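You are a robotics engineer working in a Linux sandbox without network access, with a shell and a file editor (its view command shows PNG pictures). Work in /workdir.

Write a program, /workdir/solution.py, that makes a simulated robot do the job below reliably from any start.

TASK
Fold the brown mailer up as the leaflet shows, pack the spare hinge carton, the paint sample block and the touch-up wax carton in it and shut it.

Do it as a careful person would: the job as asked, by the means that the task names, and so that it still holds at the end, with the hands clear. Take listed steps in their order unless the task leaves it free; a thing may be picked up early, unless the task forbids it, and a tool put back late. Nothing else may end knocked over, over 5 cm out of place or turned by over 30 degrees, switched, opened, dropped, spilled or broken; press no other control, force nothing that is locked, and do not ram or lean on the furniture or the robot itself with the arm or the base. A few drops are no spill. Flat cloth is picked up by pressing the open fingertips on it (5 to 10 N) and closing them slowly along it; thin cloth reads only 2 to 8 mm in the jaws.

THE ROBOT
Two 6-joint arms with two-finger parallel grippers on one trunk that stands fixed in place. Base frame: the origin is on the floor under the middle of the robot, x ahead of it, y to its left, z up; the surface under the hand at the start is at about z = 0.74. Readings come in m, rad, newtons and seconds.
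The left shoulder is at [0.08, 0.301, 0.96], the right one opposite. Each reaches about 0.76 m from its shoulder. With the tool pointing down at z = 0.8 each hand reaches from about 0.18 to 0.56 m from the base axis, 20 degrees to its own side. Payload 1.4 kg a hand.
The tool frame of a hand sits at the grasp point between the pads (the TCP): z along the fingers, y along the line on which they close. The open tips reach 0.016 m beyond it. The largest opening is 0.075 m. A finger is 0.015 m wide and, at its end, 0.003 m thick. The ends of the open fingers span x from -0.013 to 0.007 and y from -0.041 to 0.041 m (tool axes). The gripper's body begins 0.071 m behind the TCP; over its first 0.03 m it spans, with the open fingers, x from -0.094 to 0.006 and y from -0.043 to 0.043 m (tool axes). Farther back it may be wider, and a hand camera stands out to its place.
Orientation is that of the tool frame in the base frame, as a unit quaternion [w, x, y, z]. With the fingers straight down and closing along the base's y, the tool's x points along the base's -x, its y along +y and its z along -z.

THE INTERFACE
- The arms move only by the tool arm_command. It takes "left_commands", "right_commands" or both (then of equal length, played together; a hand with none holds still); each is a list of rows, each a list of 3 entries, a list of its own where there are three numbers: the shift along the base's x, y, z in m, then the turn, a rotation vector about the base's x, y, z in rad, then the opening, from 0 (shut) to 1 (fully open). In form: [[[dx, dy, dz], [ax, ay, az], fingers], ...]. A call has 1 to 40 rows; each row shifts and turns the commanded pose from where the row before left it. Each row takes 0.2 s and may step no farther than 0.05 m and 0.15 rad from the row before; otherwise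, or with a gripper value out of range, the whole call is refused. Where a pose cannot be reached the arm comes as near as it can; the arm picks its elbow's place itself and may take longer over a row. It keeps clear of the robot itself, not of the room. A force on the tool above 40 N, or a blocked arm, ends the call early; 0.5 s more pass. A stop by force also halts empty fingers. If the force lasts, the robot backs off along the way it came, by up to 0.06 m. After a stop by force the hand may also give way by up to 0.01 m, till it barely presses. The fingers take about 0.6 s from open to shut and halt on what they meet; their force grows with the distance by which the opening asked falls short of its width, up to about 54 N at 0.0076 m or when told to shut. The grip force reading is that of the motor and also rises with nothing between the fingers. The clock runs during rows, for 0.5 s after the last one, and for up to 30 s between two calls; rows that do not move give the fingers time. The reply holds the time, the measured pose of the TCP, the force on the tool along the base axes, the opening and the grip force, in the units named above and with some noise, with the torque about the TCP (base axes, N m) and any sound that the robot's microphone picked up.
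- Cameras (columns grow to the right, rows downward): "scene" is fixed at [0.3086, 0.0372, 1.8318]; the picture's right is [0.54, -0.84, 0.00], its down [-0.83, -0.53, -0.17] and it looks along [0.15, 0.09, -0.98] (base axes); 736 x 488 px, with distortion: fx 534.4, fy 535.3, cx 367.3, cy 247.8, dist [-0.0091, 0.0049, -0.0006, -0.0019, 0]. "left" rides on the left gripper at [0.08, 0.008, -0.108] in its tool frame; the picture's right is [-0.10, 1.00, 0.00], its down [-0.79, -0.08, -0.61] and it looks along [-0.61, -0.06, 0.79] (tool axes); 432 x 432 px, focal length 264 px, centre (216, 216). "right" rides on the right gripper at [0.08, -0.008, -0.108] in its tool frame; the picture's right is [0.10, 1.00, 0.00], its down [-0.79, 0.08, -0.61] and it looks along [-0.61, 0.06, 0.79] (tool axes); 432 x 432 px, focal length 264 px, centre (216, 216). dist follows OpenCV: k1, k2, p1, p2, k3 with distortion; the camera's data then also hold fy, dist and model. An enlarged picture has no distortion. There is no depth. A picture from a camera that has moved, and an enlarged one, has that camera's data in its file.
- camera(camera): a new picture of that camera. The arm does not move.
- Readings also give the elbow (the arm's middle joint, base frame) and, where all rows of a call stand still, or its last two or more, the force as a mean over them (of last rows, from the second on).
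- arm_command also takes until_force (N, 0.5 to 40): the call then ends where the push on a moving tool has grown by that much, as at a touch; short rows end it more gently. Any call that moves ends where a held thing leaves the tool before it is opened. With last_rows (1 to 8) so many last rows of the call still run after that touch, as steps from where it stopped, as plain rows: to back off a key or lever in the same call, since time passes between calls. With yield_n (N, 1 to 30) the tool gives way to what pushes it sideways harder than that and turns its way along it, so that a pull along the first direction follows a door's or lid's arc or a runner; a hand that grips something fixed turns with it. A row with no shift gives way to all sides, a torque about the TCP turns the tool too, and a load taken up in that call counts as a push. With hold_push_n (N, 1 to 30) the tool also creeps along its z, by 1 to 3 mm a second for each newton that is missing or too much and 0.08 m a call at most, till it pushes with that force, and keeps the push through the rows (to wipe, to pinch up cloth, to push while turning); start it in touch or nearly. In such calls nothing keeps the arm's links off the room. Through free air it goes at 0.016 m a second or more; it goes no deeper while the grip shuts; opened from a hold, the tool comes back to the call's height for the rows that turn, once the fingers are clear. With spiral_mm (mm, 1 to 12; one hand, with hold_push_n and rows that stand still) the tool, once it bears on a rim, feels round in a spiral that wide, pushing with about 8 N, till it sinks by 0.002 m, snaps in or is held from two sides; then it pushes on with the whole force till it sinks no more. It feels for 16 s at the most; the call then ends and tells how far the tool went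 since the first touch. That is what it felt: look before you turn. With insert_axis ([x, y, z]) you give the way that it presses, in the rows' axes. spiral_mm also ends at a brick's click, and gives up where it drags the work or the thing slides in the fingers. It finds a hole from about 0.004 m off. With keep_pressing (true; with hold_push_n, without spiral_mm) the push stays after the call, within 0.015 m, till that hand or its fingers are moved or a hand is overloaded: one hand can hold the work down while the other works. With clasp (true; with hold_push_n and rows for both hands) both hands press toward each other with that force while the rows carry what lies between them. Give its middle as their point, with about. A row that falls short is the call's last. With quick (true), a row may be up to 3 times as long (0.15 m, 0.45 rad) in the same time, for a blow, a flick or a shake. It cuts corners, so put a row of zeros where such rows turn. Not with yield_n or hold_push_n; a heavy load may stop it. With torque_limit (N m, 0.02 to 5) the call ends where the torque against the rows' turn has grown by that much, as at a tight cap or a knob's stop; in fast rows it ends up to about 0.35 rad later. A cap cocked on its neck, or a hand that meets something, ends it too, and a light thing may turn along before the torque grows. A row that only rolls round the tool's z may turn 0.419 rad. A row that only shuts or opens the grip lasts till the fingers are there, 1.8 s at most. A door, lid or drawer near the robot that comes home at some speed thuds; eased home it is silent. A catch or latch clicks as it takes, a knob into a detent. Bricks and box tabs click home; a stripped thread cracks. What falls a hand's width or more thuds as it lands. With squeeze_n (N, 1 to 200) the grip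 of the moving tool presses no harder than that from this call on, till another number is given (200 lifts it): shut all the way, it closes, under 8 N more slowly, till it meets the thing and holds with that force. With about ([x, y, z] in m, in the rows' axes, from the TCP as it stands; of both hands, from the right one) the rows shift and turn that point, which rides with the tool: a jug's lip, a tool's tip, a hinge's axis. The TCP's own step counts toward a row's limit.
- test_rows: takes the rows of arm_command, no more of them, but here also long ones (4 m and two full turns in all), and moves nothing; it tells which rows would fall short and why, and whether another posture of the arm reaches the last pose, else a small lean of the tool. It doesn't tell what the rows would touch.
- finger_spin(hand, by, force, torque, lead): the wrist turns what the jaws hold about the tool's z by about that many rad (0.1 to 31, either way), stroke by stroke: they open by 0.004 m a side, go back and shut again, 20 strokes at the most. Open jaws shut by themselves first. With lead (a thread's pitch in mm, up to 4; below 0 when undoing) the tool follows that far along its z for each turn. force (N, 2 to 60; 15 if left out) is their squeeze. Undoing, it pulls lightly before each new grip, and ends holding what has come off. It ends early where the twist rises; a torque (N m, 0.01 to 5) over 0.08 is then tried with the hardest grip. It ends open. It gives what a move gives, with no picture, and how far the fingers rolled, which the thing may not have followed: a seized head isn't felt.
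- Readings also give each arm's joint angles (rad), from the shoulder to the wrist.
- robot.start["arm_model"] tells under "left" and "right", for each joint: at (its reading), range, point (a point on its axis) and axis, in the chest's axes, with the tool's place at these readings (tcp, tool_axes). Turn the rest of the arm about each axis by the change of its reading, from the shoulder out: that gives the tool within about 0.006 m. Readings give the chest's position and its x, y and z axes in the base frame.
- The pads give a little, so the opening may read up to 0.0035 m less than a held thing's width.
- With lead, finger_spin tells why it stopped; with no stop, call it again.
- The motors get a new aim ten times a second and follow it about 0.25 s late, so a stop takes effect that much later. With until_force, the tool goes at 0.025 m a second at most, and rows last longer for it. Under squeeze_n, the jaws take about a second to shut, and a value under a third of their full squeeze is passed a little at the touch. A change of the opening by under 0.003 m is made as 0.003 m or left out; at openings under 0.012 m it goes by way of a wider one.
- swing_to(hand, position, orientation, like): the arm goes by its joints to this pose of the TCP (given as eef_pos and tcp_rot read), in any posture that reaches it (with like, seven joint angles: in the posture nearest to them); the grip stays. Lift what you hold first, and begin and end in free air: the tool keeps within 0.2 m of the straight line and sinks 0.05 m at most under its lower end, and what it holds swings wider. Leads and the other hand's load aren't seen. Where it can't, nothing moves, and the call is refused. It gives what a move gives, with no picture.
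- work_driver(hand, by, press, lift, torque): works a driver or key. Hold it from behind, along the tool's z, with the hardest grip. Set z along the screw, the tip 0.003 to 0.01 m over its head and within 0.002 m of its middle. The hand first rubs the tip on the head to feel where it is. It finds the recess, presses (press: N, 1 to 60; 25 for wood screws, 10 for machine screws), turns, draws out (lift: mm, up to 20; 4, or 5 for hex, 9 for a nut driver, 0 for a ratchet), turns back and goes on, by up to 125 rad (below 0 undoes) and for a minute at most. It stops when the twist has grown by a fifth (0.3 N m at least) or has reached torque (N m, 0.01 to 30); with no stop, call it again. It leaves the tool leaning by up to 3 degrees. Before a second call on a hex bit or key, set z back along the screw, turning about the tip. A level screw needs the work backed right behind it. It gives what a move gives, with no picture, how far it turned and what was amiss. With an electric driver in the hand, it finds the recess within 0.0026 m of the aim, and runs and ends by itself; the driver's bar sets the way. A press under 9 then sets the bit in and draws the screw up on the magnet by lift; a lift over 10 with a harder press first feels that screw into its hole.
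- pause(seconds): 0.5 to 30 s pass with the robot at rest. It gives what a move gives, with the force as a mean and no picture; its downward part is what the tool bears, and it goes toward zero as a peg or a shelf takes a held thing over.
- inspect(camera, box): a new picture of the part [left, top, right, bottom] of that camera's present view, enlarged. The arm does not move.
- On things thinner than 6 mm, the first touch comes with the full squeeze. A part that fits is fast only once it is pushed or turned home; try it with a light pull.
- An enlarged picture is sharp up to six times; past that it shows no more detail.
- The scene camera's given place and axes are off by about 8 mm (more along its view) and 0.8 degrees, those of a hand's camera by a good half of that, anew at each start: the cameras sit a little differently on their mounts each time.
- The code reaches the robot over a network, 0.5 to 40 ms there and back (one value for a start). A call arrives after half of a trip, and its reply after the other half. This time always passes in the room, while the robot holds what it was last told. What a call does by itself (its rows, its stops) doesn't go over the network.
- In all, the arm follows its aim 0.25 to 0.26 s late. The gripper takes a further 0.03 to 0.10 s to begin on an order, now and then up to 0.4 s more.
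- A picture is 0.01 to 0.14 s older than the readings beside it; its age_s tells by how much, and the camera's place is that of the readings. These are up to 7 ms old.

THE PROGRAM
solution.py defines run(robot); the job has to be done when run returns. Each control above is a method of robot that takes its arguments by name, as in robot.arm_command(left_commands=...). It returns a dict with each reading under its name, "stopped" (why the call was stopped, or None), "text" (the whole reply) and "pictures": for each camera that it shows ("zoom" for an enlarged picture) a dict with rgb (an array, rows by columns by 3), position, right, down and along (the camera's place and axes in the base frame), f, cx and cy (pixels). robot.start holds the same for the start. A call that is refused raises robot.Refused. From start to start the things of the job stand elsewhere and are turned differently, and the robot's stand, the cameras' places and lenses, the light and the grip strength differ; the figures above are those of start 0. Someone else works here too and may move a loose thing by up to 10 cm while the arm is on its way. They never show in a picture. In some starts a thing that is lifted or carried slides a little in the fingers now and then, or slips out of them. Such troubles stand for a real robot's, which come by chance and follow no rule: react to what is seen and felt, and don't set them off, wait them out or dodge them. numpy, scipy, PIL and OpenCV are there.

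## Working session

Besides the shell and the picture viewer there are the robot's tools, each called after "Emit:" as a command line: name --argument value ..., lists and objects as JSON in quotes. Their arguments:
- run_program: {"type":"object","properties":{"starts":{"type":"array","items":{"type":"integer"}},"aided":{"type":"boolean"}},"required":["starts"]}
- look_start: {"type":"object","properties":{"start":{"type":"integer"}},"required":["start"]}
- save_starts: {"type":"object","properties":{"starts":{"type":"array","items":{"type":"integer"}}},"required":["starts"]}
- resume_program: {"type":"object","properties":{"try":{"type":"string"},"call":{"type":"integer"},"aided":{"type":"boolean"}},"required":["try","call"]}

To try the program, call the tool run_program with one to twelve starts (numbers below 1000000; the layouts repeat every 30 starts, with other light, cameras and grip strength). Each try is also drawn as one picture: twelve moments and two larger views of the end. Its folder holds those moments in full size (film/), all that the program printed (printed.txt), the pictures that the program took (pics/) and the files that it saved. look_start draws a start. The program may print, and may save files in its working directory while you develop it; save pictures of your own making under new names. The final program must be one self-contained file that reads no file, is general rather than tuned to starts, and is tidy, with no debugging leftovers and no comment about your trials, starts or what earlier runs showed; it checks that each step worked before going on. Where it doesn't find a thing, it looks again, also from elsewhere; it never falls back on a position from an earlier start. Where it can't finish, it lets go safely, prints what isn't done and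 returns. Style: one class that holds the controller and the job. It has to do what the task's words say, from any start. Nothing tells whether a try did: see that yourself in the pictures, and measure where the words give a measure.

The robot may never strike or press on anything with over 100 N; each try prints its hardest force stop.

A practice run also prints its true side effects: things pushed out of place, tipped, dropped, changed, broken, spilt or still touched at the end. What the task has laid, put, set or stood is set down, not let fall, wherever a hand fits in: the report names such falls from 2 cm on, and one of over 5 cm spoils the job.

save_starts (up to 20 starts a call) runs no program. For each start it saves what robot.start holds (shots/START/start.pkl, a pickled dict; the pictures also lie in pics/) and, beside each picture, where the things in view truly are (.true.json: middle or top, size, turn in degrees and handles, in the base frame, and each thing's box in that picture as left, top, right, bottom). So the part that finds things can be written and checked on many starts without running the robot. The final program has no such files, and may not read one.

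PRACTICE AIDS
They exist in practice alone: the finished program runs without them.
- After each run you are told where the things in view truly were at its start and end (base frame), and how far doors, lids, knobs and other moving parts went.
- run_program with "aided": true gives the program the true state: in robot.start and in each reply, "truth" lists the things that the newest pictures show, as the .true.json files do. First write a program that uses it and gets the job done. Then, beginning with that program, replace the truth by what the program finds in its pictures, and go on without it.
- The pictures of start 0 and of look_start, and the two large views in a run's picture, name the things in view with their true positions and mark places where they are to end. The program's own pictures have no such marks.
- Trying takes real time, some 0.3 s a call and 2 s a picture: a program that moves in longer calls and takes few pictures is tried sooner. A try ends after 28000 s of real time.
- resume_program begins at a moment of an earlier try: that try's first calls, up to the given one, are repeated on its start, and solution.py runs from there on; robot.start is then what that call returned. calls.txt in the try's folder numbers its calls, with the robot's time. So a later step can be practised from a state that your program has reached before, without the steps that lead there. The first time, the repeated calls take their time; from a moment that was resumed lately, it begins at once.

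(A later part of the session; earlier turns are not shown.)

```bash
cd /workdir; ls; wc -l src/*; cat dev/build.py
```

```text
dev
pics
runs
shots
solution.py
src
start0
   120 src/calib.py
   108 src/find.py
   182 src/goods.py
   168 src/head.py
    16 src/init.py
   228 src/job.py
   166 src/lid.py
   105 src/look.py
   228 src/motion.py
   167 src/sides.py
   190 src/sight.py
   170 src/walls.py
  1848 total
"""build.py [script] -> solution.py (final if no script)"""
import sys,os
os.chdir('/workdir')
parts=[p for p in('init','motion','sight','find','calib','look','goods','walls','sides','lid','job') if os.path.exists(f'src/{p}.py')]
s=open('src/head.py').read()+'\n\nclass Packer:\n'+'\n'.join(open(f'src/{p}.py').read() for p in parts)
if len(sys.argv)>1: s+='\n\n'+open('dev/dev.py').read()+open(f'dev/{sys.argv[1]}.py').read()
else: s+='\n\ndef run(robot):\n    Packer(robot).work()\n'
open('solution.py','w').write(s); compile(s,'s','exec')
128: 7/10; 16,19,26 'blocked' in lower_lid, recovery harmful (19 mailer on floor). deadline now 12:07
```

```bash
cd /workdir; cat src/lid.py src/job.py
```

```text
    # ---- Folding the wings and the flap, and shutting the lid ----

    def lid_frame(self):
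        """The middle of the lid's crease, and by how much the lid leans forward."""
        return self.point('lid', 0, 0.1263), self.fold('back') + self.fold('lid') - 90

    def hold_front(self, h):
        """Holds the mailer by its front wall, with the hand leaning out of the other's way."""
        U, _, s, P = self.frame(h)
        p = P(s * 0.052, -0.0625, 0.045)
        self.swing(h, p + 0.06 * Z, turn(U, -1) @ lean(s * U, 48, s * U), 0.045)
        load = self.track(h, [to(p + 0.035 * Z)], speed=0.02)
        self.move({h: [to(p, force=load), to(width=0, force=load, rows=6), to(force=load - 12 * Z, rows=3)]}, 0.015, squeeze_n=35)
        self.holder = h, 'front'

    def leave_front(self, h):
        self.move({h: [to(rows=3), to(width=0.035, rows=4), to(self.arms[h].goal.p + 0.06 * Z)]}, 0.02)
        self.swing(h, *self.post(h))

    def on_wing(self, h, angle, width, out=0.0):
        """The fingers astride the wing when it is folded by angle, or drawn back from there by out."""
        (U, _, s, _), (hinge, tilt) = self.frame(h), self.lid_frame()
        Q = turn(Z, -s * angle)
        R = Q @ lean(s * U, 45, s * U)
        return to(hinge + s * 0.092 * U + turn(U, tilt) @ (0.078 * Z + s * 0.028 * Q @ U) - out * R[:, 2], R, width)

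    def crease_wing(self, h):
        """Pinches a wing and twists it inward."""
        (U, V, s, _), first = self.frame(h), self.fold('wing' + SIDE[h])
        start = self.on_wing(h, first, 0.045, 0.06)
        self.swing(h, start.p + 0.04 * s * U - 0.05 * V, start.R, start.width)
        self.move({h: [start, self.on_wing(h, first, 0.045), to(width=0, rows=6)]}, 0.02, squeeze_n=30)
        self.track(h, [self.on_wing(h, a, 0) for a in np.linspace(first, 100, 7)[1:]], limit=4, gain=0.5)
        self.move({h: [self.on_wing(h, 75, 0), self.on_wing(h, 48, 0), to(width=0.038, rows=3), self.on_wing(h, 48, 0.038, 0.06)]}, 0.02)
        self.shift(h, 0.05 * s * U)
        self.expect('wing' + SIDE[h], 50, 10)
        self.expect('lid', self.fold('lid'), 5)

    def flatten_wing(self, h):
        """Pushes the creased wing round with one finger and pinches it against the lid."""
        (U, V, s, _), (hinge, tilt), first = self.frame(h), self.lid_frame(), self.fold('wing' + SIDE[h])
        d, hinge, R = s * U, hinge + s * 0.092 * U, lean(s * U, 55, -s * U)

        def behind(angle, force, gap=0.0):
            r, t = cos(angle) * d - sin(angle) * V, -cos(angle) * V - sin(angle) * d
            Q = turn(U, tilt + np.interp(angle, [45, 80, 140], [0, 1, -5]))
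            width = 0.014 + 0.046 * sin(max(angle, 90))
            return to(hinge + Q @ (0.062 * Z + 0.046 * r) - (0.004 + gap) * t + (width / 2 + CARD / 2) * V, R, width, force * t)

        start = behind(first, 0, 0.025)
        self.swing(h, start.p + 0.08 * d, R, start.width)
        load = self.track(h, [start, start], speed=0.03)
        self.track(h, [behind(a, 4 * min(1, (a - first) / 50)) for a in np.linspace(first, 150, 11)], load)
        self.move({h: to(hinge + turn(U, tilt) @ (0.062 * Z - 0.037 * d - CARD * V), width=0, rows=5)}, wait=4, squeeze_n=15)
        self.move({h: [behind(a, 0) for a in (150, 120, 90, 75)]}, 0.015)
        self.shift(h, 0.09 * d, 0.03 * d - 0.1 * V, speed=0.03)
        self.swing(h, *self.post(h))
        self.expect('wing' + SIDE[h], 88, 8)
        self.expect('lid', self.fold('lid'), 6)

    def crease_flap(self, h):
        """Pinches the flap and turns it forward while it leans the lid back, which overfolds it."""
        (U, V, s, _), (hinge, tilt) = self.frame(h), self.lid_frame()

        def grip(flap, lid, width=None, force=0.0, hand=None):
            p = hinge + s * 0.04 * U + turn(U, lid) @ (0.116 * Z) + turn(U, flap) @ (0.035 * Z)
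            return to(p, turn(U, flap if hand is None else hand) @ lean(s * U, 27, s * U), width, force * turn(U, lid) @ V)

        first = max(25, tilt + self.fold('flap'))
        start = grip(tilt + self.fold('flap'), tilt, hand=first + 3)
        self.swing(h, start.p - 0.06 * V + 0.05 * Z, start.R, 0.068)
        load = self.track(h, [to(start.p + 0.05 * Z - 0.01 * V), to(start.p + 0.04 * Z)], speed=0.02)
        self.move({h: [to(start.p, force=load), to(width=0, force=load, rows=6)]}, 0.02, squeeze_n=30)
        self.track(h, [grip(first + (82 - first) * k, tilt - k * (58 + tilt), force=4.5 * min(1, 4 * k)) for k in np.linspace(0.1, 1, 10)],
                   limit=7, gain=0.5)
        self.pause(10)
        self.move({h: [grip(75, -40, force=3), grip(62, -20, force=1)]}, 0.015)
        self.move({h: grip(70, -8, hand=58)}, 0.015, wait=2, squeeze_n=10)
        last = grip(74, -8, hand=58)
        self.move({h: [to(last.p, width=0.038, rows=3), to(last.p - 0.06 * last.R[:, 2])]}, wait=1)
        self.swing(h, *self.post(h))
        self.expect('flap', 82, 10)
        self.expect('lid', -18, 10)

    def lower_lid(self, h):
        """Grips the lid and its flap as a wedge and lowers them till the flap's end is inside the front wall."""
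        (U, V, s, _), (hinge, tilt), first = self.frame(h), self.lid_frame(), self.fold('flap')
        hinge, R = hinge + s * 0.035 * U, lean(s * U, 27, s * U)

        def on_corner(flap, force, gap=0.0):
            lid, hand = tilt + np.interp(flap, [86, 130], [0, 8]), np.interp(flap, [86, 130], [18, 4])
            r = turn(U, lid + flap) @ Z
            p, width = 0.117 * turn(U, lid) @ Z + 0.031 * r, 0.031 * sin(lid + flap - hand) + np.interp(flap, [100, 135], [0.024, 0.014])
            return to(hinge + p + (0.005 + gap) * np.cross(r, U) + (width / 2 + CARD / 2) * turn(U, hand) @ V,
                      turn(U, hand) @ R, width, -force * unit(p))

        def wedge(lid):
            return to(hinge + turn(U, lid) @ (0.091 * Z - 0.0145 * V), turn(U, min(lid, 55)) @ R, 0.033, -3 * Z)

        start = on_corner(first, 0, 0.02)
        self.swing(h, start.p + 0.02 * Z - 0.07 * V + 0.04 * s * U, start.R, start.width)
        load = self.track(h, [to(start.p + 0.02 * Z), start], speed=0.02)
        load = self.track(h, [on_corner(a, min(4, (a - first) / 10)) for a in np.linspace(first, 128, 5)], load, 5, 0.5)
        load = self.track(h, [wedge(a) for a in (-5, 5, 15, 22)], load, 4, 0.4)
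        self.release()
        self.expect('lid', 158 - self.fold('back'), 6)
        self.expect('flap', 125, 12)
        self.doubt[[0, 1, 3]] = 0.005, 0.005, 2
        load = self.track(h, [wedge(a) for a in (30, 40, 48, 55, 61, 66)], load, 3, 0.4)
        self.track(h, [wedge(70)] * 3, load, 3, 0.8)

    def on_lid(self, h, angle, force, gap=0.0):
        """The shut fingertips on top of the lid when it leans forward by angle."""
        (U, V, s, _), hinge = self.frame(h), self.lid_frame()[0]
        (r, t), R = polar(-V, 90 - angle), stance(s * U, 35)
        return to(hinge + s * 0.035 * U + 0.085 * r + (CARD + gap) * t - corner(R, -t), R, 0, -force * t)

    def touch_lid(self, h):
        """Sets the fingertips on the lid and holds it so low that the flap stays behind the front wall."""
        (U, _, s, _), tilt = self.frame(h), self.lid_frame()[1]
        start, low = self.on_lid(h, tilt, 0, 0.02), self.on_lid(h, max(tilt, 73), 3.5)
        self.swing(h, start.p + 0.03 * Z + 0.02 * s * U, start.R, 0)
        load = self.track(h, [start, start])
        self.move({h: [to(self.on_lid(h, tilt, 0).p, force=load), to(low.p, force=load + low.force, rows=3)]}, 0.01, wait=2)

    def draw_out(self, h):
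        """Draws the fingers off the lid and its flap."""
        U, grip = self.frame(h)[0], self.arms[h].goal
        axes = [turn(U, -up) @ grip.R for up in (0, 10, 30)]
        self.move({h: [to(grip.p - out * R[:, 2] + 0.003 * Z, R) for out, R in zip((0.015, 0.04, 0.08), axes)]}, 0.01)
        self.swing(h, *self.post(h))

    def press_lid(self, h):
        """Presses the lid home."""
        for angle, force in ((77, 3), (82, 6), (88, 8), (90, 12), (90, 20)):
            self.move({h: self.on_lid(h, angle, force)}, 0.008, wait=2)
        self.pressed = abs(self.tip(h)[2] - self.arms[h].goal.p[2]) < 0.008
        self.pause(12)
        self.move({h: [to(rows=4), self.on_lid(h, 90, 0, 0.06)]}, 0.01)
        self.stand_by(h)
        self.expect('lid', 178 - self.fold('back'), 6)
        self.expect('flap', 90, 5)

    def open_lid(self, h):
        """Pushes the lid back by the end of its flap, while the other hand holds the mailer by its rim."""
        (U, _, s, _), (hinge, tilt) = self.frame(h), self.lid_frame()
        end = turn(U, -tilt) @ (self.point('flap', -s * 0.01, 0.303) - hinge)

        def before(lid, force, gap=0.0):
            p, R = turn(U, lid) @ end, turn(U, np.clip(lid, 0, 55)) @ lean(s * U, 27, s * U)
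            t = unit(np.cross(p, U))
            return to(hinge + p + 0.022 * R[:, 2] - (0.008 + gap) * t, R, 0, force * t)

        self.release()
        self.swing(other(h), *self.post(other(h)))
        self.hold_rim(other(h), -0.045)
        start = before(tilt, 0, 0.015)
        self.swing(h, start.p - 0.06 * start.R[:, 2], start.R, 0)
        self.track(h, [start] + [before(a, min(2.5, (tilt - a) / 15)) for a in np.linspace(tilt, -55, 12)], limit=5, gain=0.4)
        self.move({h: [before(-35, 2), before(-15, 0), before(0, 0, 0.015)]}, 0.015)
        self.shift(h, 0.06 * Z + 0.03 * s * U)
        self.swing(h, *self.post(h))
        self.release()
        self.expect('lid', -15, 12)
        self.expect('flap', self.fold('flap'), 12)
        self.doubt[[0, 1, 3]] = 0.008, 0.008, 4
    # ---- The job ----

    def ensure(self, what, done, action, tries=3):
        """Repeats an action till it is seen to have had its effect."""
        while not done():
            if not tries:
                raise RuntimeError(f'could not {what}')
            tries -= 1
            self.attempt(what, action)

    def retreat(self):
        """Puts down or lets go of what the hands hold, draws them back along their fingers and takes them aside."""
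        for h in HANDS:
            self.take_pose(h)
        for h in sorted(HANDS, key=lambda h: -self.tip(h)[2]):
            draw = 0.14 if self.tip(h)[2] > TABLE + 0.11 and abs(self.tip(h)[1]) < 0.12 else 0.07
            steps = [lambda g: to(width=min(OPEN, g.width + 0.012), rows=4), lambda g: to(g.p - draw * g.R[:, 2]),
                     lambda g: to(np.r_[g.p[:2], max(g.p[2], TABLE + 0.12)]), lambda g: to(g.p + 0.1 * outward(h))]
            if self.carried and self.holds(h, self.carried):
                with contextlib.suppress(RuntimeError, self.robot.Refused):
                    self.move({h: to(np.r_[self.arms[h].goal.p[:2], TABLE + 0.006])}, 0.004, until_force=8)
                self.take_pose(h)
            for step in steps:
                try:
                    self.move({h: step(self.arms[h].goal)}, 0.02, squeeze_n=200)
                except (RuntimeError, self.robot.Refused):
                    self.take_pose(h)
        self.carried = self.holder = None
        for h in HANDS:
            self.anchor(h)
            with contextlib.suppress(RuntimeError, self.robot.Refused):
                if self.calibrated and self.fold('front') > 50 and self.lies_at(0.42, 0, -90, 0.08):
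                    self.swing(h, *self.post(h))
                else:
                    self.rest(h)
        if self.calibrated:
            self.doubt = np.maximum(self.doubt, np.r_[0.008, 0.008, 0, 4, 0, 0, 10 * self.loose[1:]])

    def lies_at(self, x, y, yaw, slack):
        return np.linalg.norm(self.box[:2] - [x, y]) < slack and abs(wrap(self.box[3] - yaw)) < 330 * slack

    def get_ready(self):
        """Calibrates on the flat mailer and sets the things aside."""
        for h in HANDS:
            self.anchor(h)
        self.rest(*HANDS)
        self.survey()
        self.ensure('find the mailer', lambda: self.calibrated, self.calibrate)
        for name in GOODS:
            self.goods[name] = self.seek_goods(name)
        for name in sorted(GOODS, key=lambda n: -abs(self.goods[n][0][1])):
            self.ensure(f'set the {name} aside', lambda: self.parked(name), lambda: self.park(name), 6)
        self.rest(*HANDS)

    def raise_walls(self):
        """Lays the blank with its lid to the left, and folds the front and the back wall up."""
        pose = max(self.table.near + 0.11, min(0.43, self.table.far - 0.255)), -0.07, 0

        def lay(slack=0.04):
            if self.fold('front') < 30:
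                self.ensure('lay the blank straight', lambda: self.lies_at(*pose, slack), lambda: self.slide_blank(*pose), 14)

        def fold():
            if min(self.fold('front'), self.fold('back')) > 50:
                return self.refold_walls()
            lay(0.015)
            self.loosen('front', 'back', 'lid')
            self.ensure('lift the lid', lambda: self.fold('lid') + self.fold('back') > 4.5, lambda: (lay(), self.pry_lid()), 4)
            self.ensure('bend the back wall', lambda: self.fold('back') > 4, lambda: (lay(), self.bend_back()))
            lay()
            self.loosen('front', 'back', 'lid', *EARS)
            self.fold_walls()

        self.ensure('fold the long walls', lambda: min(self.fold('front'), self.fold('back')) > UPRIGHT - 1, fold, 4)
        self.rest(*HANDS)

    def face_mailer(self, slack=0.02):
        """Brings the mailer in front of the robot, with the lid on the far side, and the hands beside it."""
        pose = max(0.405, self.table.near + 0.075), 0, -90
        self.release()
        self.ensure('turn the mailer', lambda: self.lies_at(*pose, slack), lambda: self.carry(*pose), 5)
        for h in HANDS:
            if np.linalg.norm(self.arms[h].goal.p - self.post(h)[0]) > 0.03:
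                self.swing(h, *self.post(h))

    def held(self, h, part):
        """Has hand h hold the mailer by its base or its front, unless it does already."""
        if self.holder != (h, part):
            self.face_mailer()
            getattr(self, 'hold_' + part)(h)

    def fold_ears(self):
        self.loosen('front', 'back', 'lid', *EARS)
        self.face_mailer(0.012)
        for h, wall in itertools.product(HANDS[::-1], ('back', 'front')):
            self.ensure(f'fold the {h} {wall} ear', lambda: self.fold(f'{wall} ear{SIDE[h]}') > 83,
                        lambda: (self.held(other(h), 'base'), self.fold_ear(h, wall)))
        self.release()

    def square_walls(self, h):
        """Stands the long walls where neither they nor their ears are in the way of the side wall."""
        aims, wall = {'front': UPRIGHT, 'back': UPRIGHT + 1}, None
        for _ in range(7):
            self.peek(h)
            if wall:
                aims[wall] = np.clip(aims[wall] + 0.6 * (UPRIGHT - self.fold(wall)), 83, 94)
            wall = next((w for w in aims if abs(self.fold(w) - UPRIGHT) > 1.7), None)
            if wall is None:
                return
            if wall == 'back':
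                self.set_back(h, aims[wall])
            else:
                self.release()
                self.grip_front(other(h))
                self.set_front(other(h), aims[wall])
                self.hold_base(other(h))

    def stands(self, h):
        """Whether the double wall on the side of hand h stands by itself."""
        outer, top, inner = (self.fold(name + SIDE[h]) for name in ('outer', 'top', 'inner'))
        return outer > 82 and outer + top + inner > 255

    def fold_sides(self):
        """Rolls the side walls in. A side is done when its tabs have clicked and it is seen to stand."""
        for h in (h for h in HANDS[::-1] if h not in self.locked):
            free = ['front', 'back', 'lid', 'outer' + SIDE[h], 'front ear' + SIDE[h], 'back ear' + SIDE[h]]
            clicks = max(self.locked.values(), default=0)

            def roll():
                self.loosen(*free, *(name + SIDE[h] for name in ('top', 'inner') if self.fold(name + SIDE[h])))
                self.ensure(f'raise the {h} side', lambda: self.fold('outer' + SIDE[h]) > 22,
                            lambda: (self.face_mailer(), self.raise_side(h)))
                self.held(other(h), 'base')
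                if not self.locked:
                    self.square_walls(h)
                self.loosen(*free, 'top' + SIDE[h], 'inner' + SIDE[h])
                self.roll_side(h)
                self.release()
                self.lock_side(h)
                if self.clicks > clicks:
                    self.doubt[6:] = self.doubt[6:].clip(0, 3)
                for _ in range(2):
                    self.look()
                    if self.stands(h):
                        self.hold_rim(h)
                        self.release()
                    if self.clicks > clicks + 1:
                        break

            self.ensure(f'roll the {h} side in', lambda: self.clicks > clicks and self.stands(h), roll, 4)
            self.locked[h] = self.clicks
            for name in ('outer', 'top', 'inner', 'front ear', 'back ear'):
                self.expect(name + SIDE[h], 90, 0)
        self.expect('front', 90, 0)
        self.expect('back', 90.5, 0)

    def pack_goods(self):
        self.loosen('lid')
        for name in GOODS:
            self.ensure(f'pack the {name}', lambda: not self.goods[name] and self.packed(name),
                        lambda: (self.face_mailer(), self.pack(name)), 5)

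    def fold_lid(self):
        """Folds the wings and the flap."""
        for h in HANDS:
            def wing():
                self.held(other(h), 'front')
                self.look()
                if self.fold('wing' + SIDE[h]) < 35:
                    self.crease_wing(h)
                    self.look()
                self.flatten_wing(h)

            self.loosen('lid', 'wing' + SIDE[h])
            self.ensure(f'fold the {h} wing', lambda: self.fold('wing' + SIDE[h]) > 80, wing)
        self.loosen('lid', 'flap', 'wing-', 'wing+')
        self.ensure('fold the flap', lambda: self.fold('flap') > 58 and self.lid_frame()[1] < 0,
                    lambda: (self.held('left', 'front'), self.crease_flap('right')))

    def shut_lid(self):
        def shut():
            if self.lid_frame()[1] > 62 and self.fold('flap') > 90:
                self.touch_lid('left')
            else:
                self.ensure('open the lid again', lambda: self.lid_frame()[1] < 8, lambda: self.open_lid('right'), 1)
                self.fold_lid()
                self.held('left', 'front')
                self.lower_lid('right')
                self.look()
                self.touch_lid('left')
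                self.draw_out('right')
            self.press_lid('left')

        self.ensure('shut the lid', lambda: self.pressed and self.lid_frame()[1] > 86, shut)
        self.rest(*HANDS)

    def work(self):
        steps = [('getting ready', self.get_ready), ('the long walls', self.raise_walls), ('the ears', self.fold_ears),
                 ('the side walls', self.fold_sides), ('packing', self.pack_goods), ('the wings and the flap', self.fold_lid),
                 ('shutting the lid', self.shut_lid)]
        setbacks = 0
        while steps and setbacks < 3:
            try:
                if setbacks and self.calibrated:
                    self.look()
                steps[0][1]()
                steps.pop(0)
            except Exception as trouble:
                print(f'Setback at {steps[0][0]}: {trouble}')
                setbacks += 1
                self.retreat()
        print('Not done: ' + ', '.join(name for name, _ in steps) if steps else 'The mailer is folded, packed and shut.')

    def attempt(self, what, action):
        """Runs an action, backs out of it if it goes wrong, and looks at the result."""
        try:
            action()
        except (RuntimeError, self.robot.Refused) as trouble:
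            print(f'Trying to {what}: {trouble}')
            self.retreat()
        if self.calibrated:
            self.look()

    def release(self):
        """Takes away the hand that holds the mailer, if one does."""
        if self.holder:
            (h, part), self.holder = self.holder, None
            getattr(self, 'leave_' + part)(h)
```

```bash
cd /workdir; cat src/head.py src/init.py src/motion.py
```

```text
"""Folds a roll-end mailer from its flat blank, packs three things into it and shuts it.

Mailer frame: u runs along the long walls, v from the front wall toward the lid, z up from the table.
Lengths are in metres and angles in degrees, unless a name says otherwise.
"""
import contextlib
import itertools
import math
import re
from types import SimpleNamespace

import cv2
import numpy as np
from scipy.ndimage import gaussian_filter1d
from scipy.optimize import least_squares, minimize
from scipy.spatial.transform import Rotation

X, Y, Z = np.eye(3)
HANDS = ('left', 'right')
SIDE = {'left': '-', 'right': '+'}
CAMERAS = (*HANDS, 'scene')
TABLE = 0.74
TIP = 0.016
CARD = 0.003
OPEN = 0.075
EYE, SIGHT = np.array([0.08, 0, -0.124]), np.array([-0.44, 0, 0.9])  # a hand's camera from its fingertips, and its clear view
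UPRIGHT = 87.5  # the long walls have to stand within 2.5 degrees of this for a side wall to roll in

# Per moving joint: its motor's stiffness in N m / rad and lag in rad; then what its reading misses: the play in rad,
# the droop in rad for each metre that the hand hangs out, and the share of the motor's lag that the link yields too.
JOINTS = [0, 1, 3, 4, 5, 6]
STIFFNESS = np.array([80, 80, 80, 10, 10, 10.0])
FRICTION = np.array([0.005, 0.021, 0.017, 0.015, 0.013, 0.011])
SAG = np.array([0, 0.001, -0.005, 0, 0, 0])
PLAY = np.array([0.0023, 0.0009, 0.0003, 0.0006, 0.0012, 0.0014])
DROOP = np.array([0, 0.022, 0.014, 0.095, 0.135, 0])
YIELD = 0.1

# Outer points of a hand, from its fingertips: the tips, its body, its camera and the wrist.
HAND = np.array([[0, 0, 0], [-0.094, 0.05, -0.09], [-0.094, -0.05, -0.09], [0.006, 0.05, -0.09], [0.006, -0.05, -0.09],
                 [0.1, 0, -0.135], [-0.07, 0, -0.22], [-0.02, 0, -0.22]])

# Length, width and height of the things to pack.
HINGE, PAINT, WAX = 'spare hinge carton', 'paint sample block', 'touch-up wax carton'
GOODS = {HINGE: (0.085, 0.048, 0.020), PAINT: (0.080, 0.050, 0.016), WAX: (0.080, 0.030, 0.018)}
LABEL = (0.048, 0.014)
SLOTS = {HINGE: (0.053, 12), PAINT: (-0.053, -12), WAX: (0.0, 0)}  # u, and how far the hand leans off the side wall

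# The blank, in mm: parent, a point on the crease, the way the panel runs from it, and its outline.
EAR = [(100, 64.5), (154, 64.8), (157, 68), (157, 109), (132, 122.5), (100, 124.5)]
WING = [(92, 128), (107, 131), (122, 142), (136, 158), (147, 178), (147, 219), (92, 238)]
PANELS = {
    'base': (None, (0, 0), (0, 1), [(-103.2, -61.5), (103.2, -61.5), (103.2, 61.5), (-103.2, 61.5)]),
    'front': ('base', (0, -61.5), (0, -1), [(-100, -61.5), (100, -61.5), (100, -126), (-100, -126)]),
    'back': ('base', (0, 61.5), (0, 1), [(-100, 61.5), (100, 61.5), (100, 126.3), (-100, 126.3)]),
    'lid': ('back', (0, 126.3), (0, 1), [(-92, 126.3), (92, 126.3), (92, 246.1), (-92, 246.1)]),
    'flap': ('lid', (0, 246.1), (0, 1), [(-87, 246.1), (87, 246.1), (87, 285), (82, 298), (69, 303),
                                         (-69, 303), (-82, 298), (-87, 285)]),
    **{name + side: (parent if parent in ('base', 'front', 'back', 'lid') else parent + side,
                     (s * crease, 0), (s, 0), [(s * u, v) for u, v in outline])
       for side, s in (('-', -1), ('+', 1))
       for name, parent, crease, outline in (
           ('front ear', 'front', 100, [(u, -v) for u, v in EAR]),
           ('back ear', 'back', 100, EAR),
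           ('wing', 'lid', 92, WING),
           ('outer', 'base', 103.2, [(103.2, -62.8), (168.2, -62.8), (168.2, 62.8), (103.2, 62.8)]),
           ('top', 'outer', 168.2, [(168.2, -59.5), (175.2, -59.5), (175.2, 59.5), (168.2, 59.5)]),
           ('inner', 'top', 175.2, [(175.2, -59.5), (237.7, -56.5), (237.7, 56.5), (175.2, 59.5)]))}}
NAMES = list(PANELS)
EARS = [name for name in NAMES if 'ear' in name]
SPANS = {'lid': (-45, 96), 'flap': (0, 150), 'top': (0, 0), 'inner': (-20, 150), **{ear[:-1]: (-45, 110) for ear in EARS}}
# Where chains of panels may stand when a fold has failed.
RIVALS = {('lid', 'flap'): [(89, 90), (78, 98), (68, 104), (55, 62), (42, 85), (20, 75), (0, 75), (-17, 75)],
          **{tuple(name + side for name in ('outer', 'top', 'inner')): [(0, 0, 0), (42, 0, 0), (52, 50, 10), (55, 50, 55), (72, 60, 65)]
             for side in '-+'}}
CUT, CREASE, SLOT = range(3)

# Points (u, v) near the rim of the flat blank, where fingertips can slide and turn it.
HOLDS = [(s * u, v) for s in (-1, 1) for u, v in (
    (0.2, 0), (0.135, 0), (0.128, 0.092), (0.128, -0.092), (0.118, 0.19), (0.06, 0.27), (0.07, -0.095))]


def sin(a):
    return np.sin(np.radians(a))


def cos(a):
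    return np.cos(np.radians(a))


def unit(v):
    return np.asarray(v, float) / np.linalg.norm(v, axis=-1, keepdims=True)


def spin(vector):
    """The rotation matrix of a rotation vector in rad."""
    return cv2.Rodrigues(np.asarray(vector, float))[0]


def turn(axis, angle):
    return spin(unit(axis) * math.radians(angle))


def rotvec(R):
    return Rotation.from_matrix(R).as_rotvec()


def dots(a, b):
    return (a * b).sum(-1)


def wrap(a, period=360):
    return (a + period / 2) % period - period / 2


def heading(a):
    return np.array([cos(a), sin(a), 0])


def outward(h):
    """The level direction from the robot's middle to the side of hand h."""
    return Y if h == 'left' else -Y


def other(h):
    return 'right' if h == 'left' else 'left'


def polar(d, angle):
    """The radial and tangential directions of a panel that lay along d and is raised by angle."""
    return cos(angle) * d + sin(angle) * Z, cos(angle) * Z - sin(angle) * d


def lean(d, angle, x):
    """The axes of a hand that points down, with its wrist leaning toward d and its camera on the side x."""
    z = -cos(angle) * Z - sin(angle) * unit(d)
    x = unit(x - z * (z @ x))
    return np.stack([x, np.cross(z, x), z], 1)


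def near_side(d):
    """The level direction square to d on the robot's side."""
    x = np.cross(Z, d)
    return x if x[0] < 0 else -x


def stance(d, angle, back=0, twist=0):
    """A hand that closes along d, leans toward d, is then tipped back toward the robot and rolled about its fingers."""
    x = near_side(d)
    return turn(np.cross(Z, x), back) @ lean(d, angle, x) @ turn(Z, twist)


def slant(d, angle):
    """A hand that leans toward d; when low, it is rolled to keep its body off the table."""
    x = near_side(d)
    return turn(np.cross(d, x), np.clip(angle - 55, 0, 20)) @ lean(d, angle, x)


def corner(R, d):
    """The point of the shut fingertips that leads along d, from their middle."""
    points = np.array([R @ [x, y, 0] for x in (-0.007, 0.006) for y in (-0.003, 0.003)])
    weights = np.exp(points @ d / 0.001)
    return weights @ points / weights.sum()


def to(p=None, R=None, width=None, force=(0, 0, 0), rows=None):
    """A waypoint of the fingertips: place, axes, opening (None keeps each), the push in N and the rows to take."""
    return SimpleNamespace(p=p, R=R, width=width, force=np.array(force, float), rows=rows)
    """The controller and the job."""

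    def __init__(self, robot):
        self.robot, self.reading = robot, robot.start
        self.clicks, self.calibrated, self.carried, self.holder = 0, False, None, None
        self.locked, self.spans, self.pressed = {}, {}, False
        self.arms = {h: self.build_arm(h) for h in HANDS}
        self.errors = np.zeros(12 * len(CAMERAS) + 6)
        self.stand = np.zeros(3)
        self.box, self.table, self.rng = None, None, np.random.default_rng(0)
        self.doubt, self.loose, self.goods = np.zeros(len(NAMES) + 5), np.zeros(len(NAMES)), {}
        self.cut_pieces()
        self.scene = self.prepare(robot.start['pictures']['scene'])
        for h in HANDS:
            self.take_pose(h)
            self.arms[h].sent = self.measured(h)
    # ---- Moving the arms ----

    def build_arm(self, h):
        """The model of one arm; calibrate finds the offsets of its joints."""
        model, chest = self.reading['arm_model'][h], np.array(self.reading['chest position'])
        arm = SimpleNamespace(
            at=np.array(model['at'])[JOINTS], limits=np.array(model['range'])[JOINTS].T, offset=np.zeros(6),
            points=np.array(model['point'])[JOINTS] + chest, axes=unit(np.array(model['axis'])[JOINTS]),
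            R=Rotation.from_matrix(np.array(model['tool_axes']).T).as_matrix(), slip=np.zeros(6))
        arm.tip = np.array(model['tcp']) + chest + TIP * arm.R[:, 2]
        return arm

    def joints(self, h):
        """The true joint angles."""
        arm, q = self.arms[h], self.joint_readings(h)
        return q + arm.offset + self.bend(h, q) - YIELD * (arm.pull - q)

    def width(self, h):
        return self.reading[h + '_gripper_width']

    def forward(self, h, q, stand=None):
        """Fingertips, tool axes, and a point on each joint's axis with that axis. stand: the trunk's tilts and rise."""
        arm, stand = self.arms[h], self.stand if stand is None else stand
        R, points, axes = spin([stand[0], stand[1], 0]), [], []
        t = (0.92 + stand[2]) * Z - 0.92 * R[:, 2]
        for point, axis, angle in zip(arm.points, arm.axes, q - arm.at):
            points.append(R @ point + t)
            axes.append(R @ axis)
            Q = spin(axes[-1] * angle)
            R, t = Q @ R, Q @ (t - points[-1]) + points[-1]
        return R @ arm.tip + t, R @ arm.R, np.array(points), np.array(axes)

    def inverse(self, h, p, R, q, care=0.2):
        """The joint angles nearest to q that give this pose, and the miss, in which a rad counts as care metres."""
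        low, high = self.arms[h].limits + self.arms[h].offset + [[0.02], [-0.02]]
        for _ in range(60):
            tip, Q, points, axes = self.forward(h, q)
            error = np.r_[p - tip, care * cv2.Rodrigues(R @ Q.T)[0].ravel()]
            J = np.r_[np.cross(axes, tip - points).T, care * axes.T]
            for _ in range(2):
                step = np.linalg.solve(J.T @ J + 1e-4 * np.eye(6), J.T @ error)
                J[:, np.where(step < 0, q <= low, q >= high)] = 0
            if np.abs(step).max() < 2e-4:
                break
            q = np.clip(q + step * min(1, 0.4 / np.abs(step).max()), low, high)
        return q, np.linalg.norm(error)

    def posture(self, h, p, R, margin=0.0):
        """Joint angles that give this pose with that much room to their limits, or None."""
        arm = self.arms[h]
        low, high = arm.limits + arm.offset
        for seed in (arm.q, np.r_[arm.q[:5], 1.5], np.r_[arm.q[:5], -1.5], arm.at):
            q, miss = self.inverse(h, p, R, seed)
            if miss < 0.002 and min(*(q - low), *(high - q)) >= margin:
                return q
        return None

    def tip(self, h):
        return self.forward(h, self.joints(h))[0]

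    def take_pose(self, h):
        """Plans on from where the arm is."""
        arm = self.arms[h]
        arm.pull = self.joint_readings(h)
        arm.q = self.joints(h)
        arm.goal = to(*self.forward(h, arm.q)[:2], self.width(h))

    def aim(self, h, p, R, force, behind):
        """The TCP pose to command so that the soft joints bring the fingertips to this pose and push with force."""
        arm, q = self.arms[h], self.nearest(h, p, R)
        arm.slip, arm.q = np.clip(arm.slip + (q - arm.q) / 0.002, -1, 1), q
        _, _, points, axes = self.forward(h, q)
        torque = np.cross(axes, p - behind * R[:, 2] - points) @ force
        arm.pull = q - arm.offset - self.bend(h, q) + (1 + YIELD) * torque / STIFFNESS
        q = np.clip(arm.pull + FRICTION * arm.slip + SAG, arm.limits[0] + 0.003, arm.limits[1] - 0.003)
        p, R = self.forward(h, q, np.zeros(3))[:2]
        return p - TIP * R[:, 2], R

    def move(self, paths, speed=0.025, rate=0.1, wait=0, behind=0, patience=0, **options):
        """Moves the hands together through their waypoints, at speed m and rate rad a row, then waits so many rows.

        The push acts at the fingertips, or that far behind them."""
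        paths = {h: path if isinstance(path, list) else [path] for h, path in paths.items()}
        goals, steps = {h: self.arms[h].goal for h in paths}, []
        for i in range(max(map(len, paths.values()))):
            legs, count = {}, 1
            for h, path in paths.items():
                a, b = goals[h], path[i] if i < len(path) else to(force=goals[h].force)
                goals[h] = to(a.p if b.p is None else np.array(b.p), a.R if b.R is None else b.R,
                              a.width if b.width is None else b.width, b.force)
                legs[h] = a, goals[h], rotvec(goals[h].R @ a.R.T)
                count = max(count, b.rows or math.ceil(max(np.linalg.norm(goals[h].p - a.p) / speed,
                                                           np.linalg.norm(legs[h][2]) / rate) - 1e-6))
            steps += [{h: to(a.p + k * (b.p - a.p), spin(k * r) @ a.R, b.width, a.force + k * (b.force - a.force))
                       for h, (a, b, r) in legs.items()} for k in np.arange(1, count + 1) / count]
        before = {h: dict(vars(self.arms[h])) for h in paths}
        try:
            steps = [{h: (*self.aim(h, w.p, w.R, w.force, behind), w.width) for h, w in step.items()} for step in steps]
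        except RuntimeError:
            for h in paths:
                vars(self.arms[h]).update(before[h])
            raise
        for h in paths:
            self.arms[h].goal = goals[h]
        self.send(steps + steps[-1:] * wait, patience, options)

    def send(self, steps, patience, options):
        """Plays a list of commanded poses. Raises if the robot stops short; an arm may stick patience times."""
        while steps:
            rows, reached = {h: [] for h in steps[0]}, []
            for i, step in enumerate(steps):
                legs = {h: (p - self.arms[h].sent[0], rotvec(R @ self.arms[h].sent[1].T)) for h, (p, R, _) in step.items()}
                count = math.ceil(max(max(np.linalg.norm(d) / 0.049, np.linalg.norm(r) / 0.149, 0.5) for d, r in legs.values()))
                if len(reached) + count > 40:
                    break
                reached += [i] * count
                for h, leg in legs.items():
                    shift, roll = np.round(np.array(leg) / count, 4)
                    rows[h] += [[shift.tolist(), roll.tolist(), float(np.clip(step[h][2] / OPEN, 0, 1))]] * count
                    p, R = self.arms[h].sent
                    self.arms[h].sent = p + count * shift, spin(count * roll) @ R
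            self.reading = self.robot.arm_command(**{h + '_commands': r for h, r in rows.items()}, **options)
            self.clicks += self.reading.get('heard', '').count('click')
            stop = self.reading['stopped'] or next((v for k, v in self.reading.items() if 'out of reach' in k), None)
            if not stop:
                steps = steps[reached[-1] + 1:]
                continue
            still = {h: (*self.arms[h].sent, self.arms[h].goal.width) for h in HANDS if h not in rows}
            for h in HANDS if self.reading['stopped'] else rows:
                self.arms[h].sent = self.measured(h)
            if patience and 'blocked' in stop:
                patience -= 1
            elif self.carried or 'held thing' not in stop:
                raise RuntimeError(stop)
            row = min(int(re.search(r'row (\d+)', stop)[1]), len(reached))
            steps = [{**still, **step} for step in steps[reached[row - 1]:]]

    def track(self, h, path, load=None, limit=6, gain=0.6, level=False, speed=0.01):
        """Follows a path one waypoint at a time and adds the load, up to limit N, that makes up for the lag."""
        load, count = np.zeros(3) if load is None else load, 2 if level else 3
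        for w in path:
            force = w.force + load
            force[:2] *= min(1, limit / max(np.linalg.norm(force[:2]), 1e-6))
            force[2] = w.force[2] + np.clip(load[2], -4, 5)
            self.move({h: to(w.p, w.R, w.width, force, w.rows)}, speed, patience=2)
            tip, _, points, axes = self.forward(h, self.joints(h))
            lag, J = (self.arms[h].goal.p - tip)[:count], np.cross(axes, tip - points).T[:count]
            if np.linalg.norm(lag) > 0.03:
                raise RuntimeError(f'the {h} hand is blocked')
            load = force - w.force + gain * np.pad(np.linalg.solve(J * (1 + YIELD) / STIFFNESS @ J.T, lag), (0, 3 - count))
        return load

    def joint_path(self, h, q, width=None):
        start = self.arms[h].q
        count = int(np.abs(q - start).max() / 0.3) + 1
        return [to(*self.forward(h, start + k * (q - start))[:2], width) for k in np.arange(1, count + 1) / count]

    def swing(self, h, p, R, width=None):
        """Goes to a pose through free air, turning each joint steadily."""
        q = self.posture(h, p, R)
        self.move({h: self.joint_path(h, self.nearest(h, p, R) if q is None else q, width)}, 0.04, 0.14)

    def shift(self, h, *steps, speed=0.025):
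        """Takes the push off a hand and moves it by these steps."""
        self.move({h: [to(rows=2)] + [to(p) for p in self.arms[h].goal.p + np.cumsum(steps, 0)]}, speed)

    def pause(self, seconds):
        self.reading = self.robot.pause(seconds=seconds)

    def anchor(self, h):
        """Makes the commanded pose known again by naming it outright, where the robot allows that."""
        self.take_pose(h)
        p, R = self.measured(h)
        with contextlib.suppress(self.robot.Refused):
            self.reading = self.robot.swing_to(hand=h, position=p.tolist(), like=self.reading[h + '_joint angles'],
                                               orientation=np.roll(Rotation.from_matrix(R).as_quat(), 1).tolist())
            self.arms[h].sent = p, R

    def rest(self, *hands):
        """Lifts the hands and takes them to the sides, out of the scene camera's way."""
        paths = {}
        for h in hands:
            goal, p = self.arms[h].goal, 0.17 * X + 0.55 * outward(h) + (TABLE + 0.2) * Z
            if np.linalg.norm(goal.p - p) > 0.01:
                self.move({h: to(np.maximum(goal.p, [-1, -1, TABLE + 0.11]))}, 0.04)
                paths[h] = self.joint_path(h, self.posture(h, p, lean(X, 0, -0.5 * X - outward(h))))
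        if paths:
            self.move(paths, 0.04, 0.14)

    def joint_readings(self, h):
        return np.array(self.reading[h + '_joint angles'])[JOINTS]

    def bend(self, h, q):
        """How far each link stands beyond its motor when the hand touches nothing."""
        tip, R, points, axes = self.forward(h, q)
        return DROOP * np.cross(tip + R @ [-0.04, 0, -0.1] - points, axes)[:, 2] - PLAY * self.arms[h].slip

    def free_air(self, p, R, height):
        """Whether the hand is that high over the table, and clear of the trunk and of what stands behind the work."""
        body = p + HAND @ R.T
        trunk = (body[:, 0] < 0.21) & (np.abs(body[:, 1]) < 0.47) & (body[:, 2] < 0.94)
        return body[:, 2].min() > TABLE + height and body[:, 0].max() < self.table.far - 0.03 and not trunk.any()

    def reachable(self, h, path):
        """Whether the arm can follow these poses from where it is, clear of the trunk."""
        q = self.arms[h].q
        for w in path:
            q, miss = self.inverse(h, w.p, w.R, q)
            if miss > 0.002 or not self.free_air(w.p, w.R, 0):
                return False
        return True

    def press(self, h, p, R, force, height=0.03):
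        """Sets the shut fingertips on p from above and pushes with force."""
        self.move({h: to(p + height * Z, R, 0)}, 0.04, 0.14)
        self.move({h: [to(p), to(force=force, rows=3)]}, 0.015)

    def measured(self, h):
        return np.array(self.reading[h + '_eef_pos']), Rotation.from_quat(np.roll(self.reading[h + '_tcp_rot'], -1)).as_matrix()

    def nearest(self, h, p, R):
        """Joint angles that put the fingertips at p; at a joint's limit the hand's axes give way a little."""
        q, miss = self.inverse(h, p, R, self.arms[h].q)
        if miss > 0.001:
            q, miss = self.inverse(h, p, R, q, 0.02)
        if miss > 0.006:
            raise RuntimeError(f'the {h} hand cannot reach {np.round(p, 2)}')
        return q
```

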